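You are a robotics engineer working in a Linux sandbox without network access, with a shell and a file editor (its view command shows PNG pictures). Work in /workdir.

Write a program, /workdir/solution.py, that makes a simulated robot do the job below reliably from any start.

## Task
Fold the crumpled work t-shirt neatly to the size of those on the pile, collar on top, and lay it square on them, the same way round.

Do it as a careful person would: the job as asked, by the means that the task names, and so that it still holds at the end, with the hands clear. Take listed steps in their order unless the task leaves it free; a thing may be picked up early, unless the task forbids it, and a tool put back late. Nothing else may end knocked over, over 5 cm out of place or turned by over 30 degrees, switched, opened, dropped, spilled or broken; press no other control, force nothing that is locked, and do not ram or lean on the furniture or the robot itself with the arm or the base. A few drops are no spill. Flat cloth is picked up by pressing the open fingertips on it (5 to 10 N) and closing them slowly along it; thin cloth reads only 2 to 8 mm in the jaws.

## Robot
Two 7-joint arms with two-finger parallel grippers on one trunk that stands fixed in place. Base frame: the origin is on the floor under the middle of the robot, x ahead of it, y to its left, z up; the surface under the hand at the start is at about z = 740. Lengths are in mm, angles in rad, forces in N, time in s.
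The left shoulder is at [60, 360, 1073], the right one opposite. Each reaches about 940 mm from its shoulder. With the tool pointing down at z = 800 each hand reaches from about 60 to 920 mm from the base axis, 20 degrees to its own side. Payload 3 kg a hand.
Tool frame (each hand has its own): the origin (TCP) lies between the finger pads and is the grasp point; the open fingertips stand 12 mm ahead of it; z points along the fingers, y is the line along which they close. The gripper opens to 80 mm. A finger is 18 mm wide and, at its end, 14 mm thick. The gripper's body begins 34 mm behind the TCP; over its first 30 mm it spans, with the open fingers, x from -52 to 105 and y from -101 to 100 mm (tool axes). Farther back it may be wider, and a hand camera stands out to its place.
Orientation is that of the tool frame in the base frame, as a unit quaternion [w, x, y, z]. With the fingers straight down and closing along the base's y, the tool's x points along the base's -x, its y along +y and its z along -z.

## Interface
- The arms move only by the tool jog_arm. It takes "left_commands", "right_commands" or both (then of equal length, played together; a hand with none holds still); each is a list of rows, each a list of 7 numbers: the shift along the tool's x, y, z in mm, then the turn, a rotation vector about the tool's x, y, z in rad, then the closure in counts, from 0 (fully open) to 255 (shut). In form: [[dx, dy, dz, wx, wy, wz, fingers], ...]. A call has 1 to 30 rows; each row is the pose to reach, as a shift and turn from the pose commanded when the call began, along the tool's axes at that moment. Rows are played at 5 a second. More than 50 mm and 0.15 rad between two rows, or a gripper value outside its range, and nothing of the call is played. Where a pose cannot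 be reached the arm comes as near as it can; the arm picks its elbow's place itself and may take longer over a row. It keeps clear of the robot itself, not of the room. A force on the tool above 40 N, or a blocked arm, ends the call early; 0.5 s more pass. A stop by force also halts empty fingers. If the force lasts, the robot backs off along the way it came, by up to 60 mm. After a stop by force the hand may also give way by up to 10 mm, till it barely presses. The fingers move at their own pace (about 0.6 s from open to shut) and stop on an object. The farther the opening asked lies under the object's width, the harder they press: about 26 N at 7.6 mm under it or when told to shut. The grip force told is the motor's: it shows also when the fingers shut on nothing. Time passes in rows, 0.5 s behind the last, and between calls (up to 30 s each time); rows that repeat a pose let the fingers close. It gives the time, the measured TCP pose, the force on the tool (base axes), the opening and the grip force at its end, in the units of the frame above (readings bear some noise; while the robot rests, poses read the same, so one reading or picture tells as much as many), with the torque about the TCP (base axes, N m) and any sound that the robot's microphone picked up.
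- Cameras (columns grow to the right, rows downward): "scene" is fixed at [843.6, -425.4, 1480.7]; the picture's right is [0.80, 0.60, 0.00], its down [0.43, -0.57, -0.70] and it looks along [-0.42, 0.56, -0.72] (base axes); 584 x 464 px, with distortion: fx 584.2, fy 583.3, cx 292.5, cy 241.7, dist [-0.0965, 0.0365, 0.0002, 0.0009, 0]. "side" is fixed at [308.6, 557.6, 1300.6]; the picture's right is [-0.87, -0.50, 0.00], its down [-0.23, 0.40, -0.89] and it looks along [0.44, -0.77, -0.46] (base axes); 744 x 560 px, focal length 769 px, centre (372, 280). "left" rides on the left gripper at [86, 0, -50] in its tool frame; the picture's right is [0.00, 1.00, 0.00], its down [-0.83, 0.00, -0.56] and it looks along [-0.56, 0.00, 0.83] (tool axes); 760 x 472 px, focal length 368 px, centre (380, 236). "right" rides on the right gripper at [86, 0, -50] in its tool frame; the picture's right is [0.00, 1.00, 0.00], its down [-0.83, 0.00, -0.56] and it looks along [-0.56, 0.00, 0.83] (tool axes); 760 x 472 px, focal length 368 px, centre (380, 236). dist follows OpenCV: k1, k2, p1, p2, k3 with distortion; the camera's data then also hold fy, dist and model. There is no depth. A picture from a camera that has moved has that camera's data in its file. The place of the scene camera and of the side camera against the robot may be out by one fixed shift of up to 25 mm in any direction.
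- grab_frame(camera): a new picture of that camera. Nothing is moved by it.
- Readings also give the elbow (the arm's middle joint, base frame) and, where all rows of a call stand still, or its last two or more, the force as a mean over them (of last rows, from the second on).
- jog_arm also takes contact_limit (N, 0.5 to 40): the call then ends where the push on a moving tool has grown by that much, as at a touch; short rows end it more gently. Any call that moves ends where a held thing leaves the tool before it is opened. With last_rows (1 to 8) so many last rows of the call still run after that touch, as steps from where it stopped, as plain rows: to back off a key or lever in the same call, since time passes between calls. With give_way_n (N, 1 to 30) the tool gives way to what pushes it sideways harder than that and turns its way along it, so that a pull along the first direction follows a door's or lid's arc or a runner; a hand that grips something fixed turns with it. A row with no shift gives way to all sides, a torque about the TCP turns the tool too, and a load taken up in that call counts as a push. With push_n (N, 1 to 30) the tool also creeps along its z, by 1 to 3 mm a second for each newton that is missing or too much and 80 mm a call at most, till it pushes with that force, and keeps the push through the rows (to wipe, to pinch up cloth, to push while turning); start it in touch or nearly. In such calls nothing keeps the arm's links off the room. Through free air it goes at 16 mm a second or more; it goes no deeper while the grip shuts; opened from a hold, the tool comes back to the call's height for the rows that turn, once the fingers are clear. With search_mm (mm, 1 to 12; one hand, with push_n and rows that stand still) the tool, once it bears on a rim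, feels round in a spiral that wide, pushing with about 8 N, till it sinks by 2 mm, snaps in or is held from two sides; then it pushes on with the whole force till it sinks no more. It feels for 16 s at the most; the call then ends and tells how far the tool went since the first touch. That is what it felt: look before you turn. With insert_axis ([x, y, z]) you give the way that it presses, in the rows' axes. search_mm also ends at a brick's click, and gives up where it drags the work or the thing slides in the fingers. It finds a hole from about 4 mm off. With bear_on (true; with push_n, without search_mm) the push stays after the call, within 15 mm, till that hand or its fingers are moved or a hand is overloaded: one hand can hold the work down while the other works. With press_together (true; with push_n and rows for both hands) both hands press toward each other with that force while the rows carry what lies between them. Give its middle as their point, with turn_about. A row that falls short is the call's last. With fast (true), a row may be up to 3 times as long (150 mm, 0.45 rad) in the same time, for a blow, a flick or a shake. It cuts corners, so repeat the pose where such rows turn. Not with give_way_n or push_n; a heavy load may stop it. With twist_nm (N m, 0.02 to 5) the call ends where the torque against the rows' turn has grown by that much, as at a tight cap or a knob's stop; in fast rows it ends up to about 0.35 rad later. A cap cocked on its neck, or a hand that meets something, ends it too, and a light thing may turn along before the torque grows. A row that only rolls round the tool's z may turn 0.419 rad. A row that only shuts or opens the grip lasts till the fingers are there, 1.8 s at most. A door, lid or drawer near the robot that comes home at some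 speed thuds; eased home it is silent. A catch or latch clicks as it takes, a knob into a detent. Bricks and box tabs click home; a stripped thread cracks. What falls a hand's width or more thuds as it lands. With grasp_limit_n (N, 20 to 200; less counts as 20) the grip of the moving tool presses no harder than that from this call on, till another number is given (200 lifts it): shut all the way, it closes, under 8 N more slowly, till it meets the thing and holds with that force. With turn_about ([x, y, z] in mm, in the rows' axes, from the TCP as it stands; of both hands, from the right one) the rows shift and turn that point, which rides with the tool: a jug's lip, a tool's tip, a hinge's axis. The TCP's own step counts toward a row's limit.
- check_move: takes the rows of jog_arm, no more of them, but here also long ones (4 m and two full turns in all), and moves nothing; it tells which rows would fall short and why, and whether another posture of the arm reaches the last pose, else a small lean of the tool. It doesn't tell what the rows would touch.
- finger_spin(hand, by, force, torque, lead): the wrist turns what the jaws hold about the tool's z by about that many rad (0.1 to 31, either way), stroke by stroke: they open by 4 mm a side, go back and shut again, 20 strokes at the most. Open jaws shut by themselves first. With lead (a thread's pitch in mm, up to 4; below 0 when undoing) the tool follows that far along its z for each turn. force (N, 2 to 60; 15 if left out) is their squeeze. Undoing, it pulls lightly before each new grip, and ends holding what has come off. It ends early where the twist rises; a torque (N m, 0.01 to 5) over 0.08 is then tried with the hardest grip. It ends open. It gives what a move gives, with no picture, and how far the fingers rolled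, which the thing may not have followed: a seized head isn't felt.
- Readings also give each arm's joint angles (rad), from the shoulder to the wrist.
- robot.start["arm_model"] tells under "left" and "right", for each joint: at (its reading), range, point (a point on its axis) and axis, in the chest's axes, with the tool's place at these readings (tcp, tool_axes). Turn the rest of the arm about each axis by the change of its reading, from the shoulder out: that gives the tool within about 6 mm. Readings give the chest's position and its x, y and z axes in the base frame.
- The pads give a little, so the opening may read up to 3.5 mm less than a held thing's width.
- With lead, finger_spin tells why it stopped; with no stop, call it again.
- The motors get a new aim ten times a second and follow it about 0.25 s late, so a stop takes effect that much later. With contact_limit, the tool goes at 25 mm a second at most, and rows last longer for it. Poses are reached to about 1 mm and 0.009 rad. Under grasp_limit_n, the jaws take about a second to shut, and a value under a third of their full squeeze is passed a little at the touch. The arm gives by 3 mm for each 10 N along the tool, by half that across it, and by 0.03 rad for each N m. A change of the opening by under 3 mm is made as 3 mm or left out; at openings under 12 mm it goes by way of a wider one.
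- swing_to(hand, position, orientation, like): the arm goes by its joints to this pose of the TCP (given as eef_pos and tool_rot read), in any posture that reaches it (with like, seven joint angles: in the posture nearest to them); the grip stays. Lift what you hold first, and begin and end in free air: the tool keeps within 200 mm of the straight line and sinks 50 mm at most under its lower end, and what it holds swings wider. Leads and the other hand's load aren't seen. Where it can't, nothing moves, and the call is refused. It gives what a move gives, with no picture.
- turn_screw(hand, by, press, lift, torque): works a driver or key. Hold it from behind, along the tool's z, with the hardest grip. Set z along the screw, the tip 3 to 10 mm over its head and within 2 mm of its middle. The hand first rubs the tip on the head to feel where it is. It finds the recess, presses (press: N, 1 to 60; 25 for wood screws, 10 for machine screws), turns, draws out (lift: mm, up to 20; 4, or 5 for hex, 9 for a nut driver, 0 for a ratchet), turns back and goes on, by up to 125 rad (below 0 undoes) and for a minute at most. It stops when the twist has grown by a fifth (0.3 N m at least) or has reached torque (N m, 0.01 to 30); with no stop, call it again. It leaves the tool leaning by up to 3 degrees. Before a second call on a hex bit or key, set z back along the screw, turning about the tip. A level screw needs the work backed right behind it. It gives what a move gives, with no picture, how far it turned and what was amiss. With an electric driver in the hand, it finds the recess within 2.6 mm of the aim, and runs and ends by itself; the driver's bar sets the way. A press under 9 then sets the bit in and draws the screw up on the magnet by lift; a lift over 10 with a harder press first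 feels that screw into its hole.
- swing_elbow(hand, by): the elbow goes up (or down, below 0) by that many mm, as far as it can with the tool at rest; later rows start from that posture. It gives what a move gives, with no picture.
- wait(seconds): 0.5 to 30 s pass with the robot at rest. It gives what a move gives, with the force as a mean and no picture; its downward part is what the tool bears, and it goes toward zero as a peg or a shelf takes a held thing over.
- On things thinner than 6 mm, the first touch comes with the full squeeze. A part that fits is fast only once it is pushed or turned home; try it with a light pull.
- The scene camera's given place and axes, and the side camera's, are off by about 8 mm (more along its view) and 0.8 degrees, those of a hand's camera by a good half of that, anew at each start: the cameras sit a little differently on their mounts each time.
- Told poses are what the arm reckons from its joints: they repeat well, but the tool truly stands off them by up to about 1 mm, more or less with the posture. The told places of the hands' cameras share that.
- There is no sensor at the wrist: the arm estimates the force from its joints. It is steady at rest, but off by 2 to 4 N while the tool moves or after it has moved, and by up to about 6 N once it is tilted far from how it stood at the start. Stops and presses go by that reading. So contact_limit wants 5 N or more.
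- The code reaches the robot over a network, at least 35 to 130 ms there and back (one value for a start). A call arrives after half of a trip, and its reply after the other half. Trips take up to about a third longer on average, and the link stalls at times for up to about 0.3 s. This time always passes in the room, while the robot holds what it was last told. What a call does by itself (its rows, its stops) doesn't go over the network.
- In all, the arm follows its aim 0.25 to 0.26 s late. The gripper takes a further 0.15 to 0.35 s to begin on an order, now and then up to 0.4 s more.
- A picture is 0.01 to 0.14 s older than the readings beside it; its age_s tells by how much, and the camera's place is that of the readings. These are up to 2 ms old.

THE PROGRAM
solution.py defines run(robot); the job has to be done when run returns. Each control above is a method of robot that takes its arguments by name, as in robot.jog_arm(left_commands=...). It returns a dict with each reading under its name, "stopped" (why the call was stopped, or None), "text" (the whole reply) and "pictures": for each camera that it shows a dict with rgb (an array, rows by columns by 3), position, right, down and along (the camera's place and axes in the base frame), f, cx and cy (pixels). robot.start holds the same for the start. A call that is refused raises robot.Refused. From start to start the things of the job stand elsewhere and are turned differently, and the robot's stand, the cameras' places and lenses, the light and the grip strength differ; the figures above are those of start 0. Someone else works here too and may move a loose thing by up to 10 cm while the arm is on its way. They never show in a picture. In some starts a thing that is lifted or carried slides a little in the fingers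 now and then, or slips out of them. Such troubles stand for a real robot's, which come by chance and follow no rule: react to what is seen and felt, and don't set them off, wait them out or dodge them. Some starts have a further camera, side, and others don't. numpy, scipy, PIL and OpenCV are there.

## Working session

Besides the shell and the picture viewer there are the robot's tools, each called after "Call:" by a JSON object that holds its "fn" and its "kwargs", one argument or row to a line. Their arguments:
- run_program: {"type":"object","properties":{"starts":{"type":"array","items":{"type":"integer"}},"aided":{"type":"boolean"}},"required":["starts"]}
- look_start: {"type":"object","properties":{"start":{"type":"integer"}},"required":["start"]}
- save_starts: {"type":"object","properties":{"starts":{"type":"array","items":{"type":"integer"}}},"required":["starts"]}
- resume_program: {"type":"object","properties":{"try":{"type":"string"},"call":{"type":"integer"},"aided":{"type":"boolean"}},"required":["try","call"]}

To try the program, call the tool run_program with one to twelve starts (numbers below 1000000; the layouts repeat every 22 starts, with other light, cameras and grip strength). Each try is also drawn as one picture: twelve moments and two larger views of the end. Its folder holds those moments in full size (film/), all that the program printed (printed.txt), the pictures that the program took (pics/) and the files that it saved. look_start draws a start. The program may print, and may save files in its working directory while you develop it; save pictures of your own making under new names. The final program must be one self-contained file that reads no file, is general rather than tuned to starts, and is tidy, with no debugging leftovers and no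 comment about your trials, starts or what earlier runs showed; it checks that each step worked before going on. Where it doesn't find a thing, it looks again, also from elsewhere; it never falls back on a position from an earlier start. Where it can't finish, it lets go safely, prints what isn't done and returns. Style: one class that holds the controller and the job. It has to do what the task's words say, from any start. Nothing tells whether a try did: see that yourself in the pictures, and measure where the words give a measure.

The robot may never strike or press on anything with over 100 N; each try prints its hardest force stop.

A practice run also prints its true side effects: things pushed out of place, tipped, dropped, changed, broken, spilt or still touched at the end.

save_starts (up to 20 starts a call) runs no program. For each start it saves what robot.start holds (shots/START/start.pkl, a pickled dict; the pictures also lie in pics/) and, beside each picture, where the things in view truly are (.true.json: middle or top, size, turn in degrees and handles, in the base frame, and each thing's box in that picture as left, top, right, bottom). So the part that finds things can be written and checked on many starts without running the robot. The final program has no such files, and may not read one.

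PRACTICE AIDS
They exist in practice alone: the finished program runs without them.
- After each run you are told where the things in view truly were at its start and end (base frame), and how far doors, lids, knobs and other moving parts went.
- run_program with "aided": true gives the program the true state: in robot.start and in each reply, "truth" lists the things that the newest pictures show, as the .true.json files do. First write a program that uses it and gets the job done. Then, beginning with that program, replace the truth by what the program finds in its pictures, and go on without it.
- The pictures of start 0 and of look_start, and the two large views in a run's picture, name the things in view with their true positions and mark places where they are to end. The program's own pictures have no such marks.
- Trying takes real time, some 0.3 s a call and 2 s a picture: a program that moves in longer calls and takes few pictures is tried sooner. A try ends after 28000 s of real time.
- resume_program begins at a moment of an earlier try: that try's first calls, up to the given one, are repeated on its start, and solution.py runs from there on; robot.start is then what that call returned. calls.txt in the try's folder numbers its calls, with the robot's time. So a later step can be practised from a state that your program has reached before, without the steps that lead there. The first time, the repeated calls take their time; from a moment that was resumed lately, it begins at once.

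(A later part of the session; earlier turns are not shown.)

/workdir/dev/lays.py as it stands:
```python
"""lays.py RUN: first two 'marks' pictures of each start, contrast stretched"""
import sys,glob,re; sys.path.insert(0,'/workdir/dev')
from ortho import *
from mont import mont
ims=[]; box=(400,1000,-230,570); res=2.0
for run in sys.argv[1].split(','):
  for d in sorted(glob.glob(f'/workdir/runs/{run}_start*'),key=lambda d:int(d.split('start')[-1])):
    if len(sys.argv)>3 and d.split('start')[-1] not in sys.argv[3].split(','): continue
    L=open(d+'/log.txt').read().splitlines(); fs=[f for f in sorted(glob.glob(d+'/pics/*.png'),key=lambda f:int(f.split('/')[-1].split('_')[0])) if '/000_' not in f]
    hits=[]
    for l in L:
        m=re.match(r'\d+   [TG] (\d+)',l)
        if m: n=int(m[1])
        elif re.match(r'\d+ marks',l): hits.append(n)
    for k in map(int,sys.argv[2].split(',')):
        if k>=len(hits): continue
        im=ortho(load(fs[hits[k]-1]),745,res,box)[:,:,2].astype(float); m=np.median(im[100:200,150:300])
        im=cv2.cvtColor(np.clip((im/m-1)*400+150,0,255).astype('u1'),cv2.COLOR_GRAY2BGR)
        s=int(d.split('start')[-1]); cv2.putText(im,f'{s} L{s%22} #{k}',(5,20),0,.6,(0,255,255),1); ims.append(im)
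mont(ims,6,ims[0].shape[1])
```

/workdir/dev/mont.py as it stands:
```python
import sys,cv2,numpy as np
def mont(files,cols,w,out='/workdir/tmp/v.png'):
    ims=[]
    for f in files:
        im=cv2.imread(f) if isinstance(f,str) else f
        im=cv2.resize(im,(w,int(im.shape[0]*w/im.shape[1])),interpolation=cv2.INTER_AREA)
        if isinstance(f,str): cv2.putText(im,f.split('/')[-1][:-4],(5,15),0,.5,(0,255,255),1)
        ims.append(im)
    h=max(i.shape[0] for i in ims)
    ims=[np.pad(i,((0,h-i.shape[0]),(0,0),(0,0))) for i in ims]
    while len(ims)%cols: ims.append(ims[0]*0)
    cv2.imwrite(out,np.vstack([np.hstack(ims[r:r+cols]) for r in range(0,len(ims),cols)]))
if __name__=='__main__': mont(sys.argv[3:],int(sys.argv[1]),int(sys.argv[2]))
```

Call:
{"fn": "run_program", "kwargs": {
  "starts": [94,116,98,120,68,75,69,70,73,77,81,86],
  "aided": true
}}

```text
start 94: the program ran to its end; ended at 601 s after 267 calls; force stops 0; side effects: work tee is still touched; picture: runs/074_start94/film.png
truly, at the start (base frame, mm): blue work t-shirt middle [764.0, 99.0, 752.0], its own corners (two of the hem, then the upper outer ends) [[731.0, -161.0, 741.0], [871.0, -25.0, 742.0], [820.0, 258.0, 744.0], [756.0, -111.0, 741.0]], the middle of its top edge [858.0, 241.0, 742.0], 33% lying open; folded work t-shirt middle [816.0, -446.0, 769.0], turned -89.0 degrees; folded work t-shirt middle [822.0, -453.0, 749.0], turned -91.0 degrees
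truly, at the end (base frame, mm): blue work t-shirt middle [644.0, 261.0, 1055.0], its own corners (two of the hem, then the upper outer ends) [[652.0, -110.0, 1261.0], [648.0, 190.0, 892.0], [643.0, 560.0, 1259.0], [621.0, 117.0, 769.0]], the middle of its top edge [639.0, 464.0, 921.0], 18% lying open
EXC 601 TimeoutError('dev limit')

start 116: the program ran to its end; ended at 601 s after 274 calls; force stops 0; side effects: work tee is still touched; picture: runs/074_start116/film.png
truly, at the start (base frame, mm): blue work t-shirt middle [764.0, 99.0, 752.0], its own corners (two of the hem, then the upper outer ends) [[731.0, -161.0, 741.0], [871.0, -25.0, 742.0], [820.0, 258.0, 744.0], [756.0, -111.0, 741.0]], the middle of its top edge [858.0, 241.0, 742.0], 33% lying open; folded work t-shirt middle [816.0, -446.0, 769.0], turned -89.0 degrees; folded work t-shirt middle [822.0, -453.0, 749.0], turned -91.0 degrees
truly, at the end (base frame, mm): blue work t-shirt middle [657.0, 322.0, 745.0], its own corners (two of the hem, then the upper outer ends) [[865.0, 187.0, 753.0], [500.0, -111.0, 764.0], [904.0, 238.0, 741.0], [597.0, 631.0, 745.0]], the middle of its top edge [732.0, 564.0, 742.0], 58% lying open; spacer sleeve middle [871.0, 734.0, 765.0], turned -90.0 degrees; spacer sleeve middle [811.0, 734.0, 765.0], turned -90.0 degrees; lens tray middle [885.0, 810.0, 746.0], turned -90.0 degrees
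EXC 601 TimeoutError('dev limit')

start 98: the program ran to its end; ended at 550 s after 233 calls; force stops 0; side effects: none; picture: runs/074_start98/film.png
truly, at the start (base frame, mm): blue work t-shirt middle [702.0, -97.0, 752.0], its own corners (two of the hem, then the upper outer ends) [[687.0, -358.0, 741.0], [818.0, -214.0, 742.0], [748.0, 65.0, 744.0], [708.0, -307.0, 741.0]], the middle of its top edge [788.0, 51.0, 742.0], 33% lying open; folded work t-shirt middle [761.0, -610.0, 769.0], turned -90.0 degrees
truly, at the end (base frame, mm): blue work t-shirt middle [735.0, -598.0, 796.0], its own corners (two of the hem, then the upper outer ends) [[862.0, -524.0, 781.0], [857.0, -653.0, 788.0], [811.0, -650.0, 812.0], [832.0, -516.0, 800.0]], the middle of its top edge [919.0, -599.0, 781.0], 28% lying open
ok 550 3989

start 120: the program ran to its end; ended at 600 s after 252 calls; force stops 0; side effects: work tee is still touched; picture: runs/074_start120/film.png
truly, at the start (base frame, mm): blue work t-shirt middle [702.0, -96.0, 752.0], its own corners (two of the hem, then the upper outer ends) [[687.0, -358.0, 741.0], [818.0, -214.0, 742.0], [748.0, 66.0, 744.0], [708.0, -307.0, 741.0]], the middle of its top edge [788.0, 51.0, 742.0], 33% lying open
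truly, at the end (base frame, mm): blue work t-shirt middle [647.0, 111.0, 1033.0], its own corners (two of the hem, then the upper outer ends) [[672.0, 33.0, 875.0], [646.0, -215.0, 1270.0], [636.0, -32.0, 752.0], [648.0, 418.0, 1257.0]], the middle of its top edge [631.0, 310.0, 899.0], 15% lying open
EXC 600 TimeoutError('dev limit')

start 68: the program ran to its end; ended at 603 s after 260 calls; force stops 3, the hardest at 40 N; side effects: work tee is still touched; picture: runs/074_start68/film.png
truly, at the start (base frame, mm): blue work t-shirt middle [705.0, 102.0, 752.0], its own corners (two of the hem, then the upper outer ends) [[606.0, -140.0, 741.0], [776.0, -46.0, 742.0], [801.0, 241.0, 744.0], [642.0, -99.0, 741.0]], the middle of its top edge [834.0, 214.0, 742.0], 33% lying open
truly, at the end (base frame, mm): blue work t-shirt middle [604.0, 204.0, 772.0], its own corners (two of the hem, then the upper outer ends) [[616.0, 333.0, 743.0], [631.0, 365.0, 743.0], [622.0, 324.0, 741.0], [610.0, 240.0, 817.0]], the middle of its top edge [681.0, 290.0, 760.0], 15% lying open; spacer sleeve middle [711.0, 734.0, 765.0], turned -90.0 degrees; spacer sleeve middle [771.0, 734.0, 765.0], turned -90.0 degrees
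EXC 602 TimeoutError('dev limit')

start 75: the program ran to its end; ended at 602 s after 256 calls; force stops 1, the hardest at 40 N; side effects: work tee is still touched; picture: runs/074_start75/film.png
truly, at the start (base frame, mm): blue work t-shirt middle [555.0, 139.0, 752.0], its own corners (two of the hem, then the upper outer ends) [[475.0, -110.0, 741.0], [637.0, -3.0, 742.0], [639.0, 285.0, 744.0], [508.0, -66.0, 741.0]], the middle of its top edge [674.0, 261.0, 742.0], 33% lying open; folded work t-shirt middle [684.0, -398.0, 769.0], turned -96.0 degrees; folded work t-shirt middle [687.0, -412.0, 749.0], turned -99.0 degrees
truly, at the end (base frame, mm): blue work t-shirt middle [600.0, 178.0, 746.0], its own corners (two of the hem, then the upper outer ends) [[466.0, 587.0, 745.0], [830.0, 428.0, 742.0], [748.0, -96.0, 743.0], [762.0, 154.0, 760.0]], the middle of its top edge [487.0, -118.0, 754.0], 62% lying open; folded work t-shirt middle [684.0, -402.0, 749.0], turned -99.0 degrees; folded work t-shirt middle [678.0, -395.0, 769.0], turned -99.0 degrees
EXC 602 TimeoutError('dev limit')

start 69: the program ran to its end; ended at 447 s after 190 calls; force stops 0; side effects: none; picture: runs/074_start69/film.png
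truly, at the start (base frame, mm): blue work t-shirt middle [671.0, 53.0, 752.0], its own corners (two of the hem, then the upper outer ends) [[589.0, -196.0, 741.0], [753.0, -90.0, 742.0], [756.0, 198.0, 744.0], [623.0, -152.0, 741.0]], the middle of its top edge [791.0, 174.0, 742.0], 33% lying open; folded work t-shirt middle [754.0, -516.0, 769.0], turned -89.0 degrees; folded work t-shirt middle [760.0, -523.0, 749.0], turned -91.0 degrees
truly, at the end (base frame, mm): blue work t-shirt middle [732.0, -511.0, 795.0], its own corners (two of the hem, then the upper outer ends) [[857.0, -474.0, 781.0], [835.0, -611.0, 793.0], [830.0, -568.0, 789.0], [833.0, -414.0, 796.0]], the middle of its top edge [919.0, -500.0, 781.0], 29% lying open
ok 447 3518

start 70: the program ran to its end; ended at 467 s after 201 calls; force stops 2, the hardest at 40 N; side effects: none; picture: runs/074_start70/film.png
truly, at the start (base frame, mm): blue work t-shirt middle [663.0, 115.0, 752.0], its own corners (two of the hem, then the upper outer ends) [[605.0, -140.0, 741.0], [758.0, -20.0, 742.0], [735.0, 267.0, 744.0], [634.0, -94.0, 741.0]], the middle of its top edge [771.0, 246.0, 742.0], 33% lying open; folded work t-shirt middle [713.0, -377.0, 769.0], turned -90.0 degrees; folded work t-shirt middle [719.0, -386.0, 749.0], turned -93.0 degrees
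truly, at the end (base frame, mm): blue work t-shirt middle [686.0, -377.0, 796.0], its own corners (two of the hem, then the upper outer ends) [[810.0, -308.0, 782.0], [812.0, -405.0, 784.0], [785.0, -431.0, 814.0], [764.0, -299.0, 802.0]], the middle of its top edge [876.0, -360.0, 781.0], 27% lying open
ok 467 3482

start 73: the program ran to its end; ended at 603 s after 249 calls; force stops 0; side effects: work tee is still touched; picture: runs/074_start73/film.png
truly, at the start (base frame, mm): blue work t-shirt middle [627.0, 26.0, 752.0], its own corners (two of the hem, then the upper outer ends) [[494.0, -199.0, 741.0], [676.0, -131.0, 742.0], [742.0, 149.0, 744.0], [536.0, -163.0, 741.0]], the middle of its top edge [771.0, 118.0, 742.0], 33% lying open; folded work t-shirt middle [610.0, -510.0, 769.0], turned -95.0 degrees; folded work t-shirt middle [615.0, -525.0, 749.0], turned -97.0 degrees
truly, at the end (base frame, mm): blue work t-shirt middle [623.0, 166.0, 753.0], its own corners (two of the hem, then the upper outer ends) [[786.0, 250.0, 756.0], [448.0, 556.0, 760.0], [855.0, 310.0, 741.0], [469.0, -207.0, 794.0]], the middle of its top edge [767.0, -41.0, 742.0], 59% lying open; folded work t-shirt middle [609.0, -508.0, 769.0], turned -96.0 degrees; folded work t-shirt middle [616.0, -516.0, 749.0], turned -98.0 degrees
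EXC 602 TimeoutError('dev limit')

start 77: the program ran to its end; ended at 601 s after 259 calls; force stops 1, the hardest at 40 N; side effects: none; picture: runs/074_start77/film.png
truly, at the start (base frame, mm): blue work t-shirt middle [547.0, 147.0, 752.0], its own corners (two of the hem, then the upper outer ends) [[509.0, -112.0, 741.0], [652.0, 20.0, 742.0], [606.0, 304.0, 744.0], [534.0, -64.0, 741.0]], the middle of its top edge [645.0, 286.0, 742.0], 33% lying open; folded work t-shirt middle [683.0, -390.0, 769.0], turned -95.0 degrees; folded work t-shirt middle [687.0, -405.0, 749.0], turned -98.0 degrees
truly, at the end (base frame, mm): blue work t-shirt middle [572.0, 218.0, 772.0], its own corners (two of the hem, then the upper outer ends) [[578.0, 364.0, 759.0], [592.0, 374.0, 742.0], [546.0, 331.0, 741.0], [590.0, 266.0, 791.0]], the middle of its top edge [637.0, 292.0, 765.0], 16% lying open; spacer sleeve middle [611.0, 784.0, 765.0], turned -90.0 degrees
EXC 601 TimeoutError('dev limit')

start 81: the program ran to its end; ended at 463 s after 199 calls; force stops 1, the hardest at 40 N; side effects: none; picture: runs/074_start81/film.png
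truly, at the start (base frame, mm): blue work t-shirt middle [655.0, 116.0, 752.0], its own corners (two of the hem, then the upper outer ends) [[566.0, -131.0, 741.0], [732.0, -29.0, 742.0], [744.0, 258.0, 744.0], [601.0, -88.0, 741.0]], the middle of its top edge [778.0, 233.0, 742.0], 33% lying open; folded work t-shirt middle [800.0, -410.0, 769.0], turned -82.0 degrees; folded work t-shirt middle [805.0, -410.0, 749.0], turned -85.0 degrees
truly, at the end (base frame, mm): blue work t-shirt middle [772.0, -410.0, 795.0], its own corners (two of the hem, then the upper outer ends) [[854.0, -310.0, 781.0], [868.0, -458.0, 783.0], [865.0, -437.0, 784.0], [852.0, -327.0, 796.0]], the middle of its top edge [963.0, -362.0, 781.0], 29% lying open
ok 463 3502

start 86: the program ran to its end; ended at 600 s after 252 calls; force stops 0; side effects: work tee is still touched; picture: runs/074_start86/film.png
truly, at the start (base frame, mm): blue work t-shirt middle [666.0, 77.0, 752.0], its own corners (two of the hem, then the upper outer ends) [[603.0, -177.0, 741.0], [758.0, -59.0, 742.0], [741.0, 228.0, 744.0], [633.0, -131.0, 741.0]], the middle of its top edge [777.0, 206.0, 742.0], 33% lying open; folded work t-shirt middle [778.0, -446.0, 769.0], turned -85.0 degrees; folded work t-shirt middle [783.0, -449.0, 749.0], turned -88.0 degrees
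truly, at the end (base frame, mm): blue work t-shirt middle [567.0, -74.0, 858.0], its own corners (two of the hem, then the upper outer ends) [[567.0, -312.0, 801.0], [586.0, -243.0, 1240.0], [569.0, -164.0, 741.0], [558.0, 160.0, 743.0]], the middle of its top edge [593.0, 110.0, 742.0], 17% lying open
EXC 600 TimeoutError('dev limit')
```

```bash
cd /workdir; for d in runs/074_*; do echo "== $d"; grep -E '^[0-9]+ (TROUBLE|flat|strip|package|held|stack|returned|missed|jam|FORCED|edge [0-9])' $d/log.txt | cut -c1-170; done
```

```text
== runs/074_start116
15 edge 578 near 558 hem -98
44 edge 578 near 558 hem -98
224 flat [-69 -73 -71 -71 -69] [257 327 249 247 247] [243 -694]
433 flat [-115 -115 -115 -121 -121] [263 255 241 259 285] [277 -645]
433 TROUBLE the right hand cannot reach the cloth at [936. -42.]
462 edge 578 near 558 hem -98
495 TROUBLE a move was stopped: stopped in row 3 (right hand): the held thing left the tool; the commanded pose is now the measured one
== runs/074_start120
16 edge 480 near 470 hem -200
45 edge 480 near 470 hem -200
215 flat [-145 -147 -145 -145 -147] [287 329 255 255 251] [245 -692]
252 strip -192 508 [[476 738] [468 736] [468 732] [470 730] [470 728] [468 726]]
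299 package [[601 323] 91 353 275] fill 0.93
363 package [[599 323] 90 354 273] fill 0.93
378 held {left:[-155 -86] right:[-157 73]} 156 [8.4 7.6]
385 TROUBLE the left hand did not reach [ 883.  -40. 1194.]
449 returned [[748 -604] -2.88] [[758 -609] -0.07]
473 edge 480 near 470 hem -200
561 TROUBLE the shoulder does not show on the spread shirt
== runs/074_start68
15 edge 480 near 470 hem -200
43 edge 480 near 470 hem -200
121 TROUBLE the shoulder does not show on the spread shirt
272 flat [-131 -137 -135 -137 -139] [285 325 247 247 247] [243 -675]
313 strip -196 487 [[472 734] [472 738] [468 740] [468 742] [466 742] [464 740]]
360 package [[599 301] 93 360 278] fill 0.93
416 package [[599 300] 93 360 278] fill 0.93
434 held {left:[-157 -88] right:[-148 82]} 152 [7.3 7.6]
462 stack [[-12.07 12.26] -6.9] 380 315 out 7.62 fill 0.9
482 TROUBLE the shirt does not lie square on the pile
505 jam
524 jam
543 jam
587 returned [[724 -438] -1.1] [[726 -441] 0.47]
== runs/074_start69
15 edge 480 near 470 hem -200
44 edge 480 near 470 hem -200
220 flat [-133 -137 -135 -135 -133] [309 335 279 285 287] [290 -686]
253 strip -202 509 [[468 732] [464 730] [462 730] [464 734] [464 730] [466 730]]
300 package [[595 322] 90 363 275] fill 0.92
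360 package [[595 322] 90 363 275] fill 0.92
375 held {left:[-156 -88] right:[-162 79]} 159 [9.2 6.4]
400 stack [[-9.76 -3.7] 0.12] 366 308 out 9.59 fill 0.91
440 returned [[753 -511] -1.35] [[756 -515] 1.11]
441 stack [[-9.76 -3.7] 0.12] 367 308 out 9.05 fill 0.9
== runs/074_start70
15 edge 482 near 472 hem -166
44 edge 482 near 472 hem -163
224 flat [-131 -133 -137 -137 -137] [271 329 247 249 245] [241 -687]
260 strip -159 538 [[480 734] [474 738] [472 736] [470 736] [468 736] [468 728]]
301 package [[601 352] 90 364 274] fill 0.92
353 package [[600 353] 90 365 274] fill 0.91
368 held {left:[-156 -88] right:[-160 79]} 158 [8.4 7.5]
394 stack [[-2.04 12.17] -5.38] 371 271 out 3.07 fill 0.93
407 jam
428 jam
460 returned [[713 -373] 2.64] [[713 -377] -0.32]
461 stack [[-2.04 12.17] -5.38] 371 272 out 3.42 fill 0.93
== runs/074_start73
16 edge 380 near 440 hem -200
49 edge 380 near 440 hem -200
224 flat [-117 -117 -117 -115 -113] [309 347 273 281 287] [287 -680]
266 strip -196 509 [[434 686] [434 688] [434 690] [434 692] [436 692] [438 686]]
310 package [[559 324] 92 362 261] fill 0.93
347 package [[559 324] 92 362 261] fill 0.94
362 held {left:[-160 -79] right:[-160 74]} 160 [7.3 6.8]
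389 stack [[-10.83 1.61] 0.37] 380 289 out 8.66 fill 0.9
389 FORCED
410 TROUBLE the shirt does not lie square on the pile
452 returned [[608 -508] -6.76] [[610 -510] -5.23]
476 edge 380 near 440 hem -200
570 TROUBLE the shirt lies with its collar to the right
600 edge 380 near 440 hem -200
== runs/074_start75
15 edge 378 near 440 hem -157
43 edge 378 near 440 hem -163
219 flat [-145 -145 -145 -145 -141] [291 329 263 265 265] [263 -669]
259 strip -167 524 [[442 704] [438 708] [438 708] [438 706] [438 704] [442 700]]
300 package [[571 341] 90 359 274] fill 0.93
356 package [[571 341] 90 358 274] fill 0.93
375 held {left:[-161 -90] right:[-157 75]} 159 [7.2 8.7]
401 stack [[-25 -4.51] -1.21] 383 299 out 9.24 fill 0.92
401 FORCED
418 TROUBLE the shirt does not lie square on the pile
443 jam
488 returned [[677 -394] -9.21] [[682 -398] -6.54]
507 edge 378 near 440 hem -152
602 TROUBLE the shoulder does not show on the spread shirt
== runs/074_start77
15 edge 380 near 440 hem -161
48 edge 380 near 440 hem -159
233 flat [-145 -145 -147 -153 -155] [271 327 215 217 221] [219 -632]
341 flat [-135 -135 -137 -137 -133] [297 335 245 237 251] [255 -667]
383 strip -142 541 [[438 708] [436 710] [436 712] [434 714] [434 714] [438 710]]
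425 package [[571 355] 90 366 281] fill 0.92
476 package [[570 355] 90 366 281] fill 0.93
491 held {left:[-153 -93] right:[-157 82]} 155 [8.3 7.5]
517 stack [[-2.65 5.29] -3.55] 371 301 out 10.27 fill 0.91
517 FORCED
533 TROUBLE the shirt does not lie square on the pile
558 jam
592 returned [[685 -384] -3.79] [[682 -388] -4.99]
== runs/074_start81
15 edge 478 near 468 hem -169
47 edge 478 near 468 hem -168
218 flat [-135 -139 -143 -141 -133] [275 315 241 245 249] [251 -669]
260 strip -166 512 [[472 728] [470 730] [468 734] [464 738] [466 736] [474 732]]
303 package [[598 327] 92 360 272] fill 0.92
358 package [[599 327] 92 359 272] fill 0.92
372 held {left:[-160 -87] right:[-152 78]} 156 [7.4 6]
398 stack [[-25 13.38] -3.35] 385 286 out 3.46 fill 0.93
411 jam
457 returned [[790 -407] 7.94] [[800 -408] 8.84]
457 stack [[-25 13.38] -3.35] 387 287 out 3 fill 0.92
== runs/074_start86
16 edge 482 near 472 hem -200
45 edge 482 near 472 hem -200
229 flat [-133 -123 -131 -131 -131] [285 331 251 255 257] [255 -676]
266 strip -198 502 [[472 728] [466 724] [474 726] [468 724] [470 726] [470 720]]
310 package [[594 319] 91 354 271] fill 0.93
366 package [[593 319] 91 354 270] fill 0.93
381 held {left:[-159 -85] right:[-152 76]} 155 [8.2 6.5]
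387 TROUBLE the left hand did not reach [ 872.  -19. 1196.]
445 returned [[773 -440] 2.71] [[779 -443] 5.27]
470 edge 482 near 472 hem -200
564 TROUBLE the shoulder does not show on the spread shirt
== runs/074_start94
15 edge 578 near 558 hem -98
49 edge 578 near 558 hem -98
395 flat [-61 -65 -67 -65 -63] [243 321 215 223 225] [228 -674]
443 TROUBLE the shirt does not come to lie smooth and face down
467 edge 578 near 558 hem -98
561 TROUBLE the shoulder does not show on the spread shirt
== runs/074_start98
15 edge 482 near 472 hem -200
43 edge 482 near 472 hem -200
215 flat [-151 -153 -155 -157 -155] [257 315 223 219 209] [213 -658]
311 flat [-135 -137 -135 -131 -131] [289 333 255 265 265] [273 -664]
349 strip -178 496 [[470 736] [466 734] [466 732] [468 740] [472 740] [472 738]]
389 package [[600 315] 92 354 276] fill 0.92
452 package [[600 315] 92 354 277] fill 0.92
468 held {left:[-153 -87] right:[-151 80]} 152 [8.4 7.4]
495 stack [[-0.23 15.13] -0.66] 365 289 out 6.45 fill 0.91
542 returned [[762 -602] -2.18] [[764 -608] -0.1]
543 stack [[-0.23 15.13] -0.66] 360 290 out 9.27 fill 0.9
```

```bash
cd /workdir; for s in 120 86 98; do echo == $s; grep -A7 -E '^[0-9]+ held' runs/074_start$s/log.txt | cut -c1-330; grep -E -B14 '^[0-9]+ held' runs/074_start$s/log.txt | grep -E 'pile|refus'; done; python3 dev/fin.py 074
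```

```text
== 120
378 held {left:[-155 -86] right:[-157 73]} 156 [8.4 7.6]
383   . lay_on_pile l:[677 321 1190] F[-1, 0, -1] w8.1 r:[534 256 1191] F[-2, 0, 0] w7.0 
385   . lay_on_pile l:[671 302 1191] F[-1, 1, 0] w8.1 r:[536 247 1192] F[-2, 0, 0] w7.0  right hand out of reach, approached as far as the arm can: row 1 (row 1: the arm would meet the other arm; short by 24.0 mm and 0.07 rad)
385 TROUBLE the left hand did not reach [ 883.  -40. 1194.]
387   . free_hands l:[671 302 1190] F[-2, 1, -1] w8.1 r:[536 247 1192] F[-1, 0, 1] w80.1 
395   . put_down l:[609 121 820] F[-1, 1, 1] w7.6 r:[400 -540 1150] F[-1, 0, 1] w80.1 
397   . free_hands l:[609 121 820] F[-1, -1, -1] w79.8 r:[400 -540 1150] F[-1, 0, 1] w80.1 
398   . free_hands l:[609 122 950] F[-2, 0, -1] w79.8 r:[400 -540 1150] F[0, -1, 1] w80.1 
336 pile [[777 -129] 0.24]
344   . slide_pile l:[746 42 758] F[-2, 0, 0] w77.3 r:[748 -300 758] F[-1, 0, 2] w77.3 
347   . slide_pile l:[748 21 758] F[-4, 18, 4] w78.1 r:[748 -280 758] F[1, -18, 1] w77.8 
350   . slide_pile l:[655 19.4 757] F[3, 19, 2] w76.4 r:[652 -281 758] F[0, -18, 2] w77.3 
351   . slide_pile l:[650 27 887] F[-1, 1, 0] w77.3 r:[652 -289 887] F[0, 0, -1] w77.3 
357 pile [[693 -129] 0.95]
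== 86
381 held {left:[-159 -85] right:[-152 76]} 155 [8.2 6.5]
385   . lay_on_pile l:[671 319 1193] F[-2, 3, -1] w7.4 r:[524 251 1189] F[1, 0, 0] w6.0 
387   . lay_on_pile l:[665 301 1193] F[-3, 1, 0] w7.3 r:[526 242 1189] F[1, -2, -1] w6.0  right hand out of reach, approached as far as the arm can: row 1 (row 1: the arm would meet the other arm; short by 24.0 mm and 0.07 rad)
387 TROUBLE the left hand did not reach [ 872.  -19. 1196.]
389   . free_hands l:[666 301 1193] F[-3, 2, -1] w7.3 r:[527 242 1189] F[1, -1, 2] w80.0 
397   . put_down l:[613 120 821] F[-2, 1, 3] w6.9 r:[400 -540 1150] F[1, -1, 1] w80.0 
399   . free_hands l:[612 120 820] F[-3, 0, 2] w80.0 r:[400 -540 1150] F[2, -1, 0] w80.0 
400   . free_hands l:[613 120 950] F[-3, 1, 0] w80.0 r:[400 -540 1150] F[2, 0, 0] w80.0 
339 pile [[759 -127] 6.6]
347   . slide_pile l:[710 39 757] F[-3, 1, 1] w76.6 r:[750 -301 759] F[2, 0, 3] w77.4 
350   . slide_pile l:[714 18.4 758] F[-10, 18, 3] w77.6 r:[748 -282 760] F[4, -16, 4] w78.0 
352   . slide_pile l:[645 15.2 757] F[0, 18, 2] w76.0 r:[677 -283 760] F[6, -17, 4] w77.4 
354   . slide_pile l:[640 24 887] F[-1, 0, 1] w76.6 r:[677 -292 887] F[0, 0, 0] w77.4 
360 pile [[693 -127] 7.19]
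== 98
468 held {left:[-153 -87] right:[-151 80]} 152 [8.4 7.4]
473   . lay_on_pile l:[679 322 1189] F[1, -2, -4] w7.7 r:[530 248 1190] F[-2, -1, -2] w6.7 
479   . lay_on_pile l:[877 -35 1193] F[-2, -2, -4] w7.2 r:[880 -203 1196] F[-2, 1, 0] w6.2 
480   . lay_on_pile l:[877 -35 1193] F[0, 0, -4] w7.2 r:[880 -203 1196] F[-2, 1, 0] w6.2 
485   . lay_on_pile l:[525 -42 816] F[1, 0, 0] w7.2 r:[530 -208 814] F[0, 1, 1] w6.5 
487   . let_go l:[525 -42 815] F[0, 1, -1] w34.3 r:[529 -209 813] F[0, 1, 0] w34.3 
489   . let_go l:[525 -41 904] F[0, 0, -2] w34.3 r:[530 -209 903] F[-1, 0, -1] w34.3 
495   T 23 [[782 -44 781] [785 -173 788] [739 -172 812] [753 -38 800]] neck [845 -115 781] open 0.28 top 827 box [[828 -253 792] [834 4 791] [499 -10 804] [508 -255 800]]
425 pile [[786 -126] 0.56]
434   . slide_pile l:[755 44 758] F[-1, 1, -3] w77.3 r:[758 -297 758] F[-1, 0, 2] w76.8 
436   . slide_pile l:[756 24 758] F[-1, 19, -1] w78.2 r:[759 -278 760] F[-2, -17, 3] w77.0 
439   . slide_pile l:[654 19.8 756] F[5, 17, -1] w76.8 r:[655 -281 760] F[0, -18, -1] w76.8 
440   . slide_pile l:[651 27 887] F[1, 1, -4] w77.3 r:[655 -289 889] F[0, 0, 0] w76.8 
446 pile [[686 -127] 1.07]
```

View /workdir/tmp/v.png

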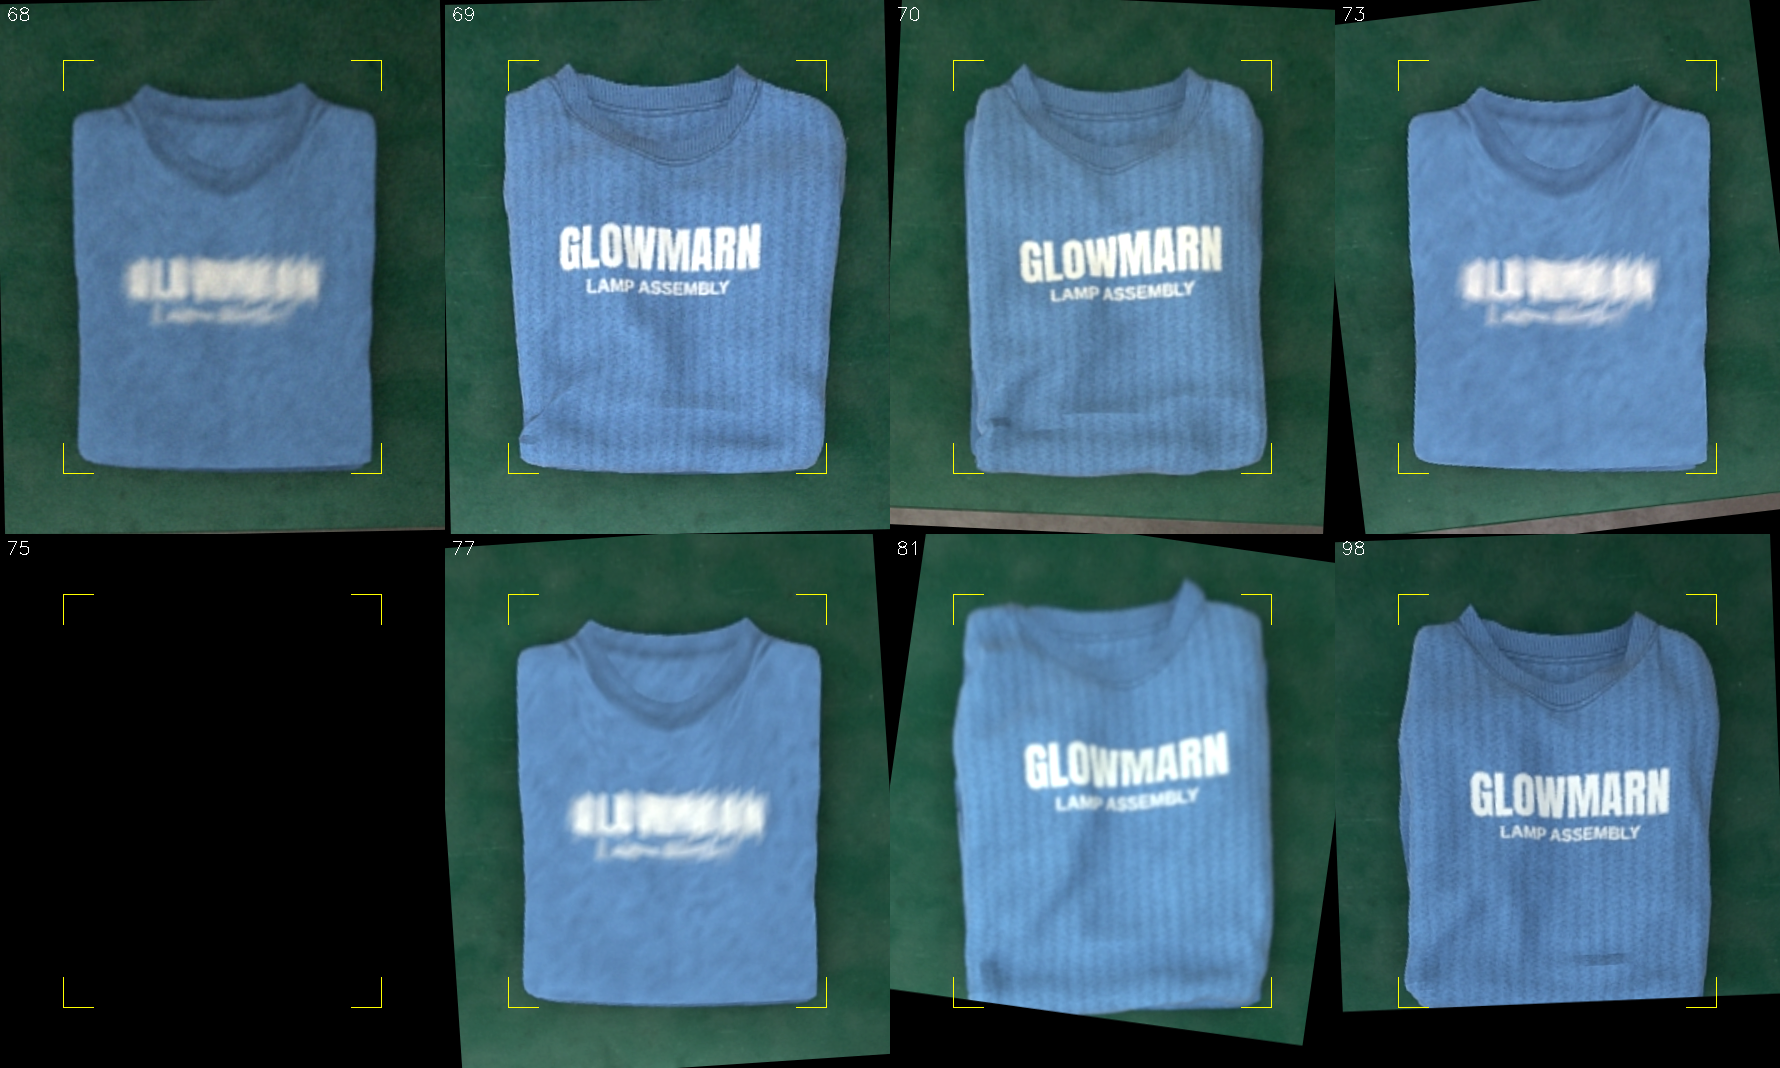

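```bash
cd /workdir; ls runs/074_start120; head -c 600 runs/074_start120/calls.txt; echo; grep -nE ' 38[0-9]\.' runs/074_start120/calls.txt | cut -c1-300; for d in runs/073_* runs/074_*; do echo $d $(grep -E '^[0-9]+ held' $d/log.txt | cut -d' ' -f3-7) ; grep -A2 -E '^[0-9]+ held' $d/log.txt | tail -2 | head -1| cut -c1-250; done; cat dev/lib.py | head -50
```

```text
calls.txt
film
film.png
log.txt
pics
printed.txt
solution.py
1 2.9 s swing_to
2 5.2 s swing_to
3 5.3 s grab_frame
4 8.2 s swing_to
5 8.3 s grab_frame
6 12.9 s swing_to
7 13.0 s grab_frame
8 15.8 s swing_to
9 15.9 s grab_frame
10 18.2 s swing_to
11 21.0 s swing_to
12 21.1 s grab_frame
13 23.9 s swing_to
14 24.0 s grab_frame
15 28.5 s swing_to
16 28.6 s grab_frame
17 31.3 s swing_to
18 31.4 s grab_frame
19 34.5 s swing_to
20 36.1 s jog_arm
21 37.5 s jog_arm
22 40.8 s jog_arm
23 41.9 s jog_arm
24 45.3 s swing_to
25 45.4 s grab_frame
26 48.7 s swing_to
27 53.1 s jog_arm
28 54.3 s jog_arm
29 58.0 s jog_arm
30 61.3 s swing_to
31 61.4 s grab_frame
32 63.0 s sw
162:162 383.4 s jog_arm
163:163 385.2 s jog_arm
164:164 387.0 s jog_arm
runs/073_start66 {left:[-150 -82] right:[-164 82]} 157
358   . lay_on_pile l:[722 351 1191] F[0, 0, 0] w7.2 r:[570 282 1198] F[1, -1, 1] w8.0 
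runs/073_start67 {left:[-156 -81] right:[-160 69]} 158
340   . lay_on_pile l:[629 309 1194] F[-1, -1, 0] w7.0 r:[497 244 1196] F[-1, 0, 0] w4.5 
runs/073_start71 {left:[-161 -81] right:[-164 79]} 162
326   . lay_on_pile l:[637 310 1195] F[0, -3, 0] w6.3 r:[492 239 1194] F[0, 0, -1] w6.5 
runs/073_start72
runs/073_start74 {left:[-157 -78] right:[-152 94]} 155
352   . lay_on_pile l:[666 308 1194] F[1, -2, -1] w7.7 r:[513 225 1193] F[0, -1, -2] w4.4 
runs/073_start76
runs/073_start78 {left:[-161 -81] right:[-163 79]} 162
356   . lay_on_pile l:[654 312 1194] F[-1, 0, -2] w7.4 r:[515 244 1194] F[-3, 0, -3] w6.8 
runs/073_start79 {left:[-157 -85] right:[-154 83]} 155
332   . lay_on_pile l:[651 301 1194] F[0, 0, -2] w7.6 r:[499 229 1191] F[-1, 2, -2] w6.3 
runs/073_start80 {left:[-154 -75] right:[-161 80]} 158
393   . lay_on_pile l:[714 352 1191] F[1, -1, -2] w6.8 r:[573 283 1194] F[0, 4, -1] w7.0 
runs/073_start82 {left:[-161 -77] right:[-164 77]} 162
380   . lay_on_pile l:[629 312 1192] F[-1, 1, 1] w6.8 r:[488 246 1194] F[-1, 0, 0] w7.4 
runs/073_start83 {left:[-160 -83] right:[-162 75]} 161
362   . lay_on_pile l:[634 317 1194] F[-1, 1, 0] w6.3 r:[487 256 1193] F[2, 0, -3] w7.8 
runs/073_start87 {left:[-155 -82] right:[-153 88]} 154
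364   . lay_on_pile l:[681 296 1195] F[-1, -1, 0] w7.2 r:[529 218 1193] F[2, 1, 0] w5.2 
runs/074_start116
runs/074_start120 {left:[-155 -86] right:[-157 73]} 156
383   . lay_on_pile l:[677 321 1190] F[-1, 0, -1] w8.1 r:[534 256 1191] F[-2, 0, 0] w7.0 
runs/074_start68 {left:[-157 -88] right:[-148 82]} 152
438   . lay_on_pile l:[678 308 1193] F[-1, 1, -1] w6.9 r:[528 232 1188] F[-1, 2, -2] w4.6 
runs/074_start69 {left:[-156 -88] right:[-162 79]} 159
379   . lay_on_pile l:[676 321 1188] F[0, 1, -2] w7.6 r:[524 251 1190] F[1, 2, -1] w6.2 
runs/074_start70 {left:[-156 -88] right:[-160 79]} 158
373   . lay_on_pile l:[680 355 1190] F[0, -1, 0] w7.8 r:[529 283 1190] F[0, 0, -1] w6.9 
runs/074_start73 {left:[-160 -79] right:[-160 74]} 160
366   . lay_on_pile l:[631 319 1190] F[1, 0, -3] w6.6 r:[495 252 1191] F[0, 3, -2] w6.2 
runs/074_start75 {left:[-161 -90] right:[-157 75]} 159
380   . lay_on_pile l:[653 341 1190] F[1, -2, -2] w6.5 r:[503 271 1189] F[2, 1, 0] w4.6 
runs/074_start77 {left:[-153 -93] right:[-157 82]} 155
496   . lay_on_pile l:[655 360 1188] F[0, -1, -2] w7.8 r:[496 287 1190] F[1, -1, -2] w7.0 
runs/074_start81 {left:[-160 -87] right:[-152 78]} 156
377   . lay_on_pile l:[678 333 1191] F[0, 0, -1] w7.0 r:[530 257 1190] F[-2, -3, 0] w5.8 
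runs/074_start86 {left:[-159 -85] right:[-152 76]} 155
385   . lay_on_pile l:[671 319 1193] F[-2, 3, -1] w7.4 r:[524 251 1189] F[1, 0, 0] w6.0 
runs/074_start94
runs/074_start98 {left:[-153 -87] right:[-151 80]} 152
473   . lay_on_pile l:[679 322 1189] F[1, -2, -4] w7.7 r:[530 248 1190] F[-2, -1, -2] w6.7 
def setup(d):
    d.edge,d.near,d.hem=380.,440.,-200.; d.pile=(np.array([716.,-530.]),3.); d.limit=1e4
def trial(d,h,spot,yaw,lean,opening=40,n=2,push=7,pics=False,lift=25,plain=False):
    c=round(255*(1-opening/80)); d.grip[h]=c; lean=np.array(lean,float)
    p=np.append(spot,BENCH+2)-12*d.fingers(lean)
    d.move(**{h:[(p+[0,0,r],yaw,lean) for r in (50,15,6)]})
    d.set_grips([h],[c]*4,push_n=push); z0=d.position(h)[2]-p[2]
    if pics: d.picture(h)
    t=d.state['clock']
    try: d.set_grips([h],list(np.linspace(c,255,n+1)[1:]),**({} if plain else {'push_n':push}))
    except RuntimeError as e: d.note('stop')
    w=d.width(h); t=d.state['clock']-t
    if pics: d.picture(h)
    d.move(**{h:[(d.shift(h,0,0,lift),)]}); w2=d.width(h)
    if pics: d.picture(h)
    d.move(**{h:[(d.shift(h,0,0,4-lift),)]})
    d.grip[h]=c; d.move(**{h:[(None,)]*3+[(d.shift(h,0,0,50),)]})
    d.note('TRIAL',spot,yaw,lean,'op',opening,'n',n,'push',push,'z',z0,'->',w,w2,'t',t,'plain',plain)
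def chk(d,**paths):
    cmd={}
    for h,P in paths.items():
        s,R=d.position(h),d.rotation(h)
        cmd[h+'_commands']=[[*(R.T@(np.array(p,float)-s)).tolist(),*Rotation.from_matrix(R.T@d.tool(y,np.array(l,float))).as_rotvec().tolist(),d.grip[h]] for p,y,l in P]
    try: return d.robot.check_move(**cmd)['text']
    except d.robot.Refused as e: return 'REFUSED '+str(e)
def setup24(d):
    d.edge,d.near,d.hem=484.,479.,-200.; d.pile=(np.array([727.,-441.]),.6); d.limit=1e4; d.bias={RIGHT:np.array([7.,-2]),LEFT:np.array([-6.,0])}
def film(d,every=4,cam='scene'):
    """take a picture every few rows of each carry"""
    jog=d.jog
    def move(step=45.,options=(),**paths):
        rows=d.rows(paths,step)
        for first in range(0,len(rows),every):
            part,commands=rows[first:first+every],dict(options)
            for hand in paths:
                start,turned=d.position(hand),d.rotation(hand)
                commands[hand+'_commands']=[[*(turned.T@(row[hand][0]-start)).tolist(),*Rotation.from_matrix(turned.T@row[hand][1]).as_rotvec().tolist(),d.grip[hand]] for row in part]
            d.jog(**commands); d.robot.grab_frame(camera=cam)
    def carry(step=45.,**paths): move(step,**paths)
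    d.carry=carry
```

```bash
cd /workdir; python3 dev/lays.py 074 0,1,2,3,4,5 94,116
```

```text
(no output)
```

View /workdir/tmp/v.png

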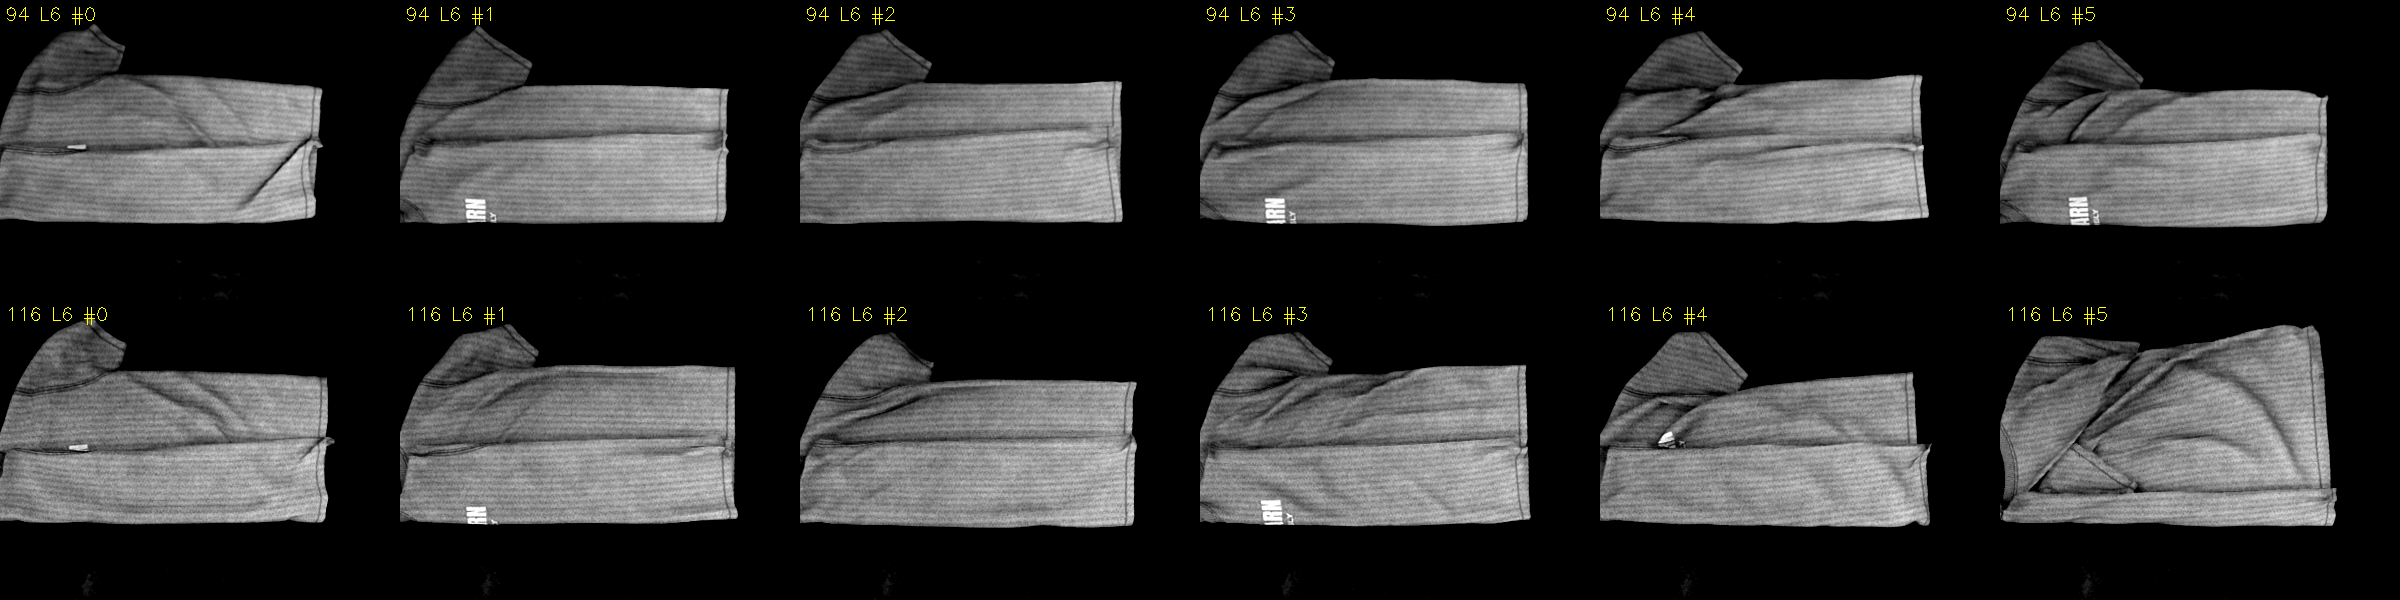

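```bash
cd /workdir; cat dev/at.py | head -40; for s in 120 75 86 94 73 68; do echo == $s; awk '$1>440 || FILENAME~/68/ && $1<125 && $1>20' runs/074_start$s/log.txt | grep -E '^[0-9]+ (heap|tail|neck|shoulder|edge target|TROUBLE|pull)' | cut -c1-120; done; python3 dev/at.py 074 'shoulder+' 4 2 350 1100 -350 750 745 120,75,86,94,73,68
```

```text
"""at.py RUN keyword [cols res x0 x1 y0 y1 z] [starts]: picture taken just before the last log line with that keyword"""
import sys,glob,re; sys.path.insert(0,'/workdir/dev')
from ortho import *
from mont import mont
a=sys.argv; cols=int(a[3]); res=float(a[4]); box=tuple(map(float,a[5:9])); z=float(a[9]); ims=[]
for d in sorted(glob.glob(f'/workdir/runs/{a[1]}_start*'),key=lambda d:int(d.split('start')[-1])):
    if len(a)>10 and d.split('start')[-1] not in a[10].split(','): continue
    L=open(d+'/log.txt').read().splitlines(); fs=[f for f in sorted(glob.glob(d+'/pics/*.png'),key=lambda f:int(f.split('/')[-1].split('_')[0])) if '/000_' not in f]
    key=a[2].rstrip('*+'); hits=[]; n=None
    for l in L:
        m=re.match(r'\d+   [TG] (\d+)',l)
        if m: n=int(m[1])
        elif re.match(r'\d+ '+key,l): hits.append((n,l.split()[0]))
    for n,t in (hits if a[2].endswith('*') else hits[:1] if a[2].endswith('+') else hits[-1:]):
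        im=grid(ortho(load(fs[n-1]),z,res,box),res,box,100)[:,:,::-1].copy(); im=cv2.convertScaleAbs(im,alpha=1.25)
        cv2.putText(im,d.split('start')[-1]+' t'+t,(30,30),0,.6,(255,255,255),1); ims.append(im)
mont(ims,cols,ims[0].shape[1]); print(len(ims))
== 120
455 neck [3.5 None]
455 heap 1 [601 339]
492 tail right [584 30]
522 tail left [540 188]
538 pull 636 0.5
540 pull 666 0.5
542 pull 696 0.85
545 pull 726 1.25
547 pull 755 1.55
561 neck [3.5 None]
561 edge target 630 [[719 357] [0.44 -0.9] [26 41 56 71 86]]
561 shoulder [60 66]
561 TROUBLE the shoulder does not show on the spread shirt
585 tail left [666 200]
== 75
493 neck [3.5 None]
493 heap 1 [524 344]
527 tail right [522 128]
559 tail left [612 198]
578 pull 642 -0.2
581 pull 672 0.7
583 pull 702 1.4
586 pull 732 1.25
588 pull 755 2.85
602 neck [3.5 None]
602 edge target 630 [[820 346] [-0.95 0.3] [-107 -92 -77 -62 -47]]
602 shoulder [50 51]
602 TROUBLE the shoulder does not show on the spread shirt
== 86
451 neck [3.5 None]
451 heap 1 [623 340]
490 tail right [506 38]
519 tail left [492 212]
539 pull 641 0.1
541 pull 671 0.45
544 pull 701 0.65
546 pull 731 1.55
549 pull 755 1.65
564 neck [3.5 None]
564 edge target 630 [[709 355] [-0.8 -0.61] [-53 -38 -23 -7.72 7.28]]
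564 shoulder [53 62]
564 TROUBLE the shoulder does not show on the spread shirt
588 tail left [534 230]
== 94
443 neck [4 None]
443 TROUBLE the shirt does not come to lie smooth and face down
453 neck [3.5 None]
453 heap 1 [667 550]
487 tail right [700 66]
519 tail left [674 242]
538 pull 637 0.65
541 pull 667 -0.3
543 pull 697 0.1
546 pull 727 0.7
548 pull 755 1
561 neck [3.5 None]
561 edge target 630 [[691 488] [-0.75 -0.67] [-48 -33 -18.31 -3.31 11.69]]
561 shoulder [61 70]
561 TROUBLE the shoulder does not show on the spread shirt
583 tail left [746 218]
598 pull 638 0.65
601 pull 668 0.95
== 73
458 neck [3.5 None]
458 heap 1 [579 344]
494 tail right [600 -76]
523 tail left [670 261]
543 pull 639 0.4
545 pull 669 1.15
548 pull 699 1.3
550 pull 730 1.3
553 pull 755 1.15
566 neck [0.73 [[849 2.23] [744 -110]]]
570 TROUBLE the shirt lies with its collar to the right
584 neck [0.56 [[845 4.23] [742 -106]]]
584 heap -1 [466 -190]
== 68
30 neck [3.5 None]
30 heap 1 [741 373]
59 tail right [556 212]
83 tail left [662 226]
97 pull 639 0.3
100 pull 669 0.15
102 pull 699 1.2
104 pull 729 0.9
107 pull 755 -0
121 neck [3.5 None]
121 edge target 630 [[730 345] [-0.78 -0.62] [-52 -37 -22 -6.52 8.48]]
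121 shoulder [50 60]
121 TROUBLE the shoulder does not show on the spread shirt
482 TROUBLE the shirt does not lie square on the pile
592 neck [3.5 None]
592 heap 1 [618 349]
6
```

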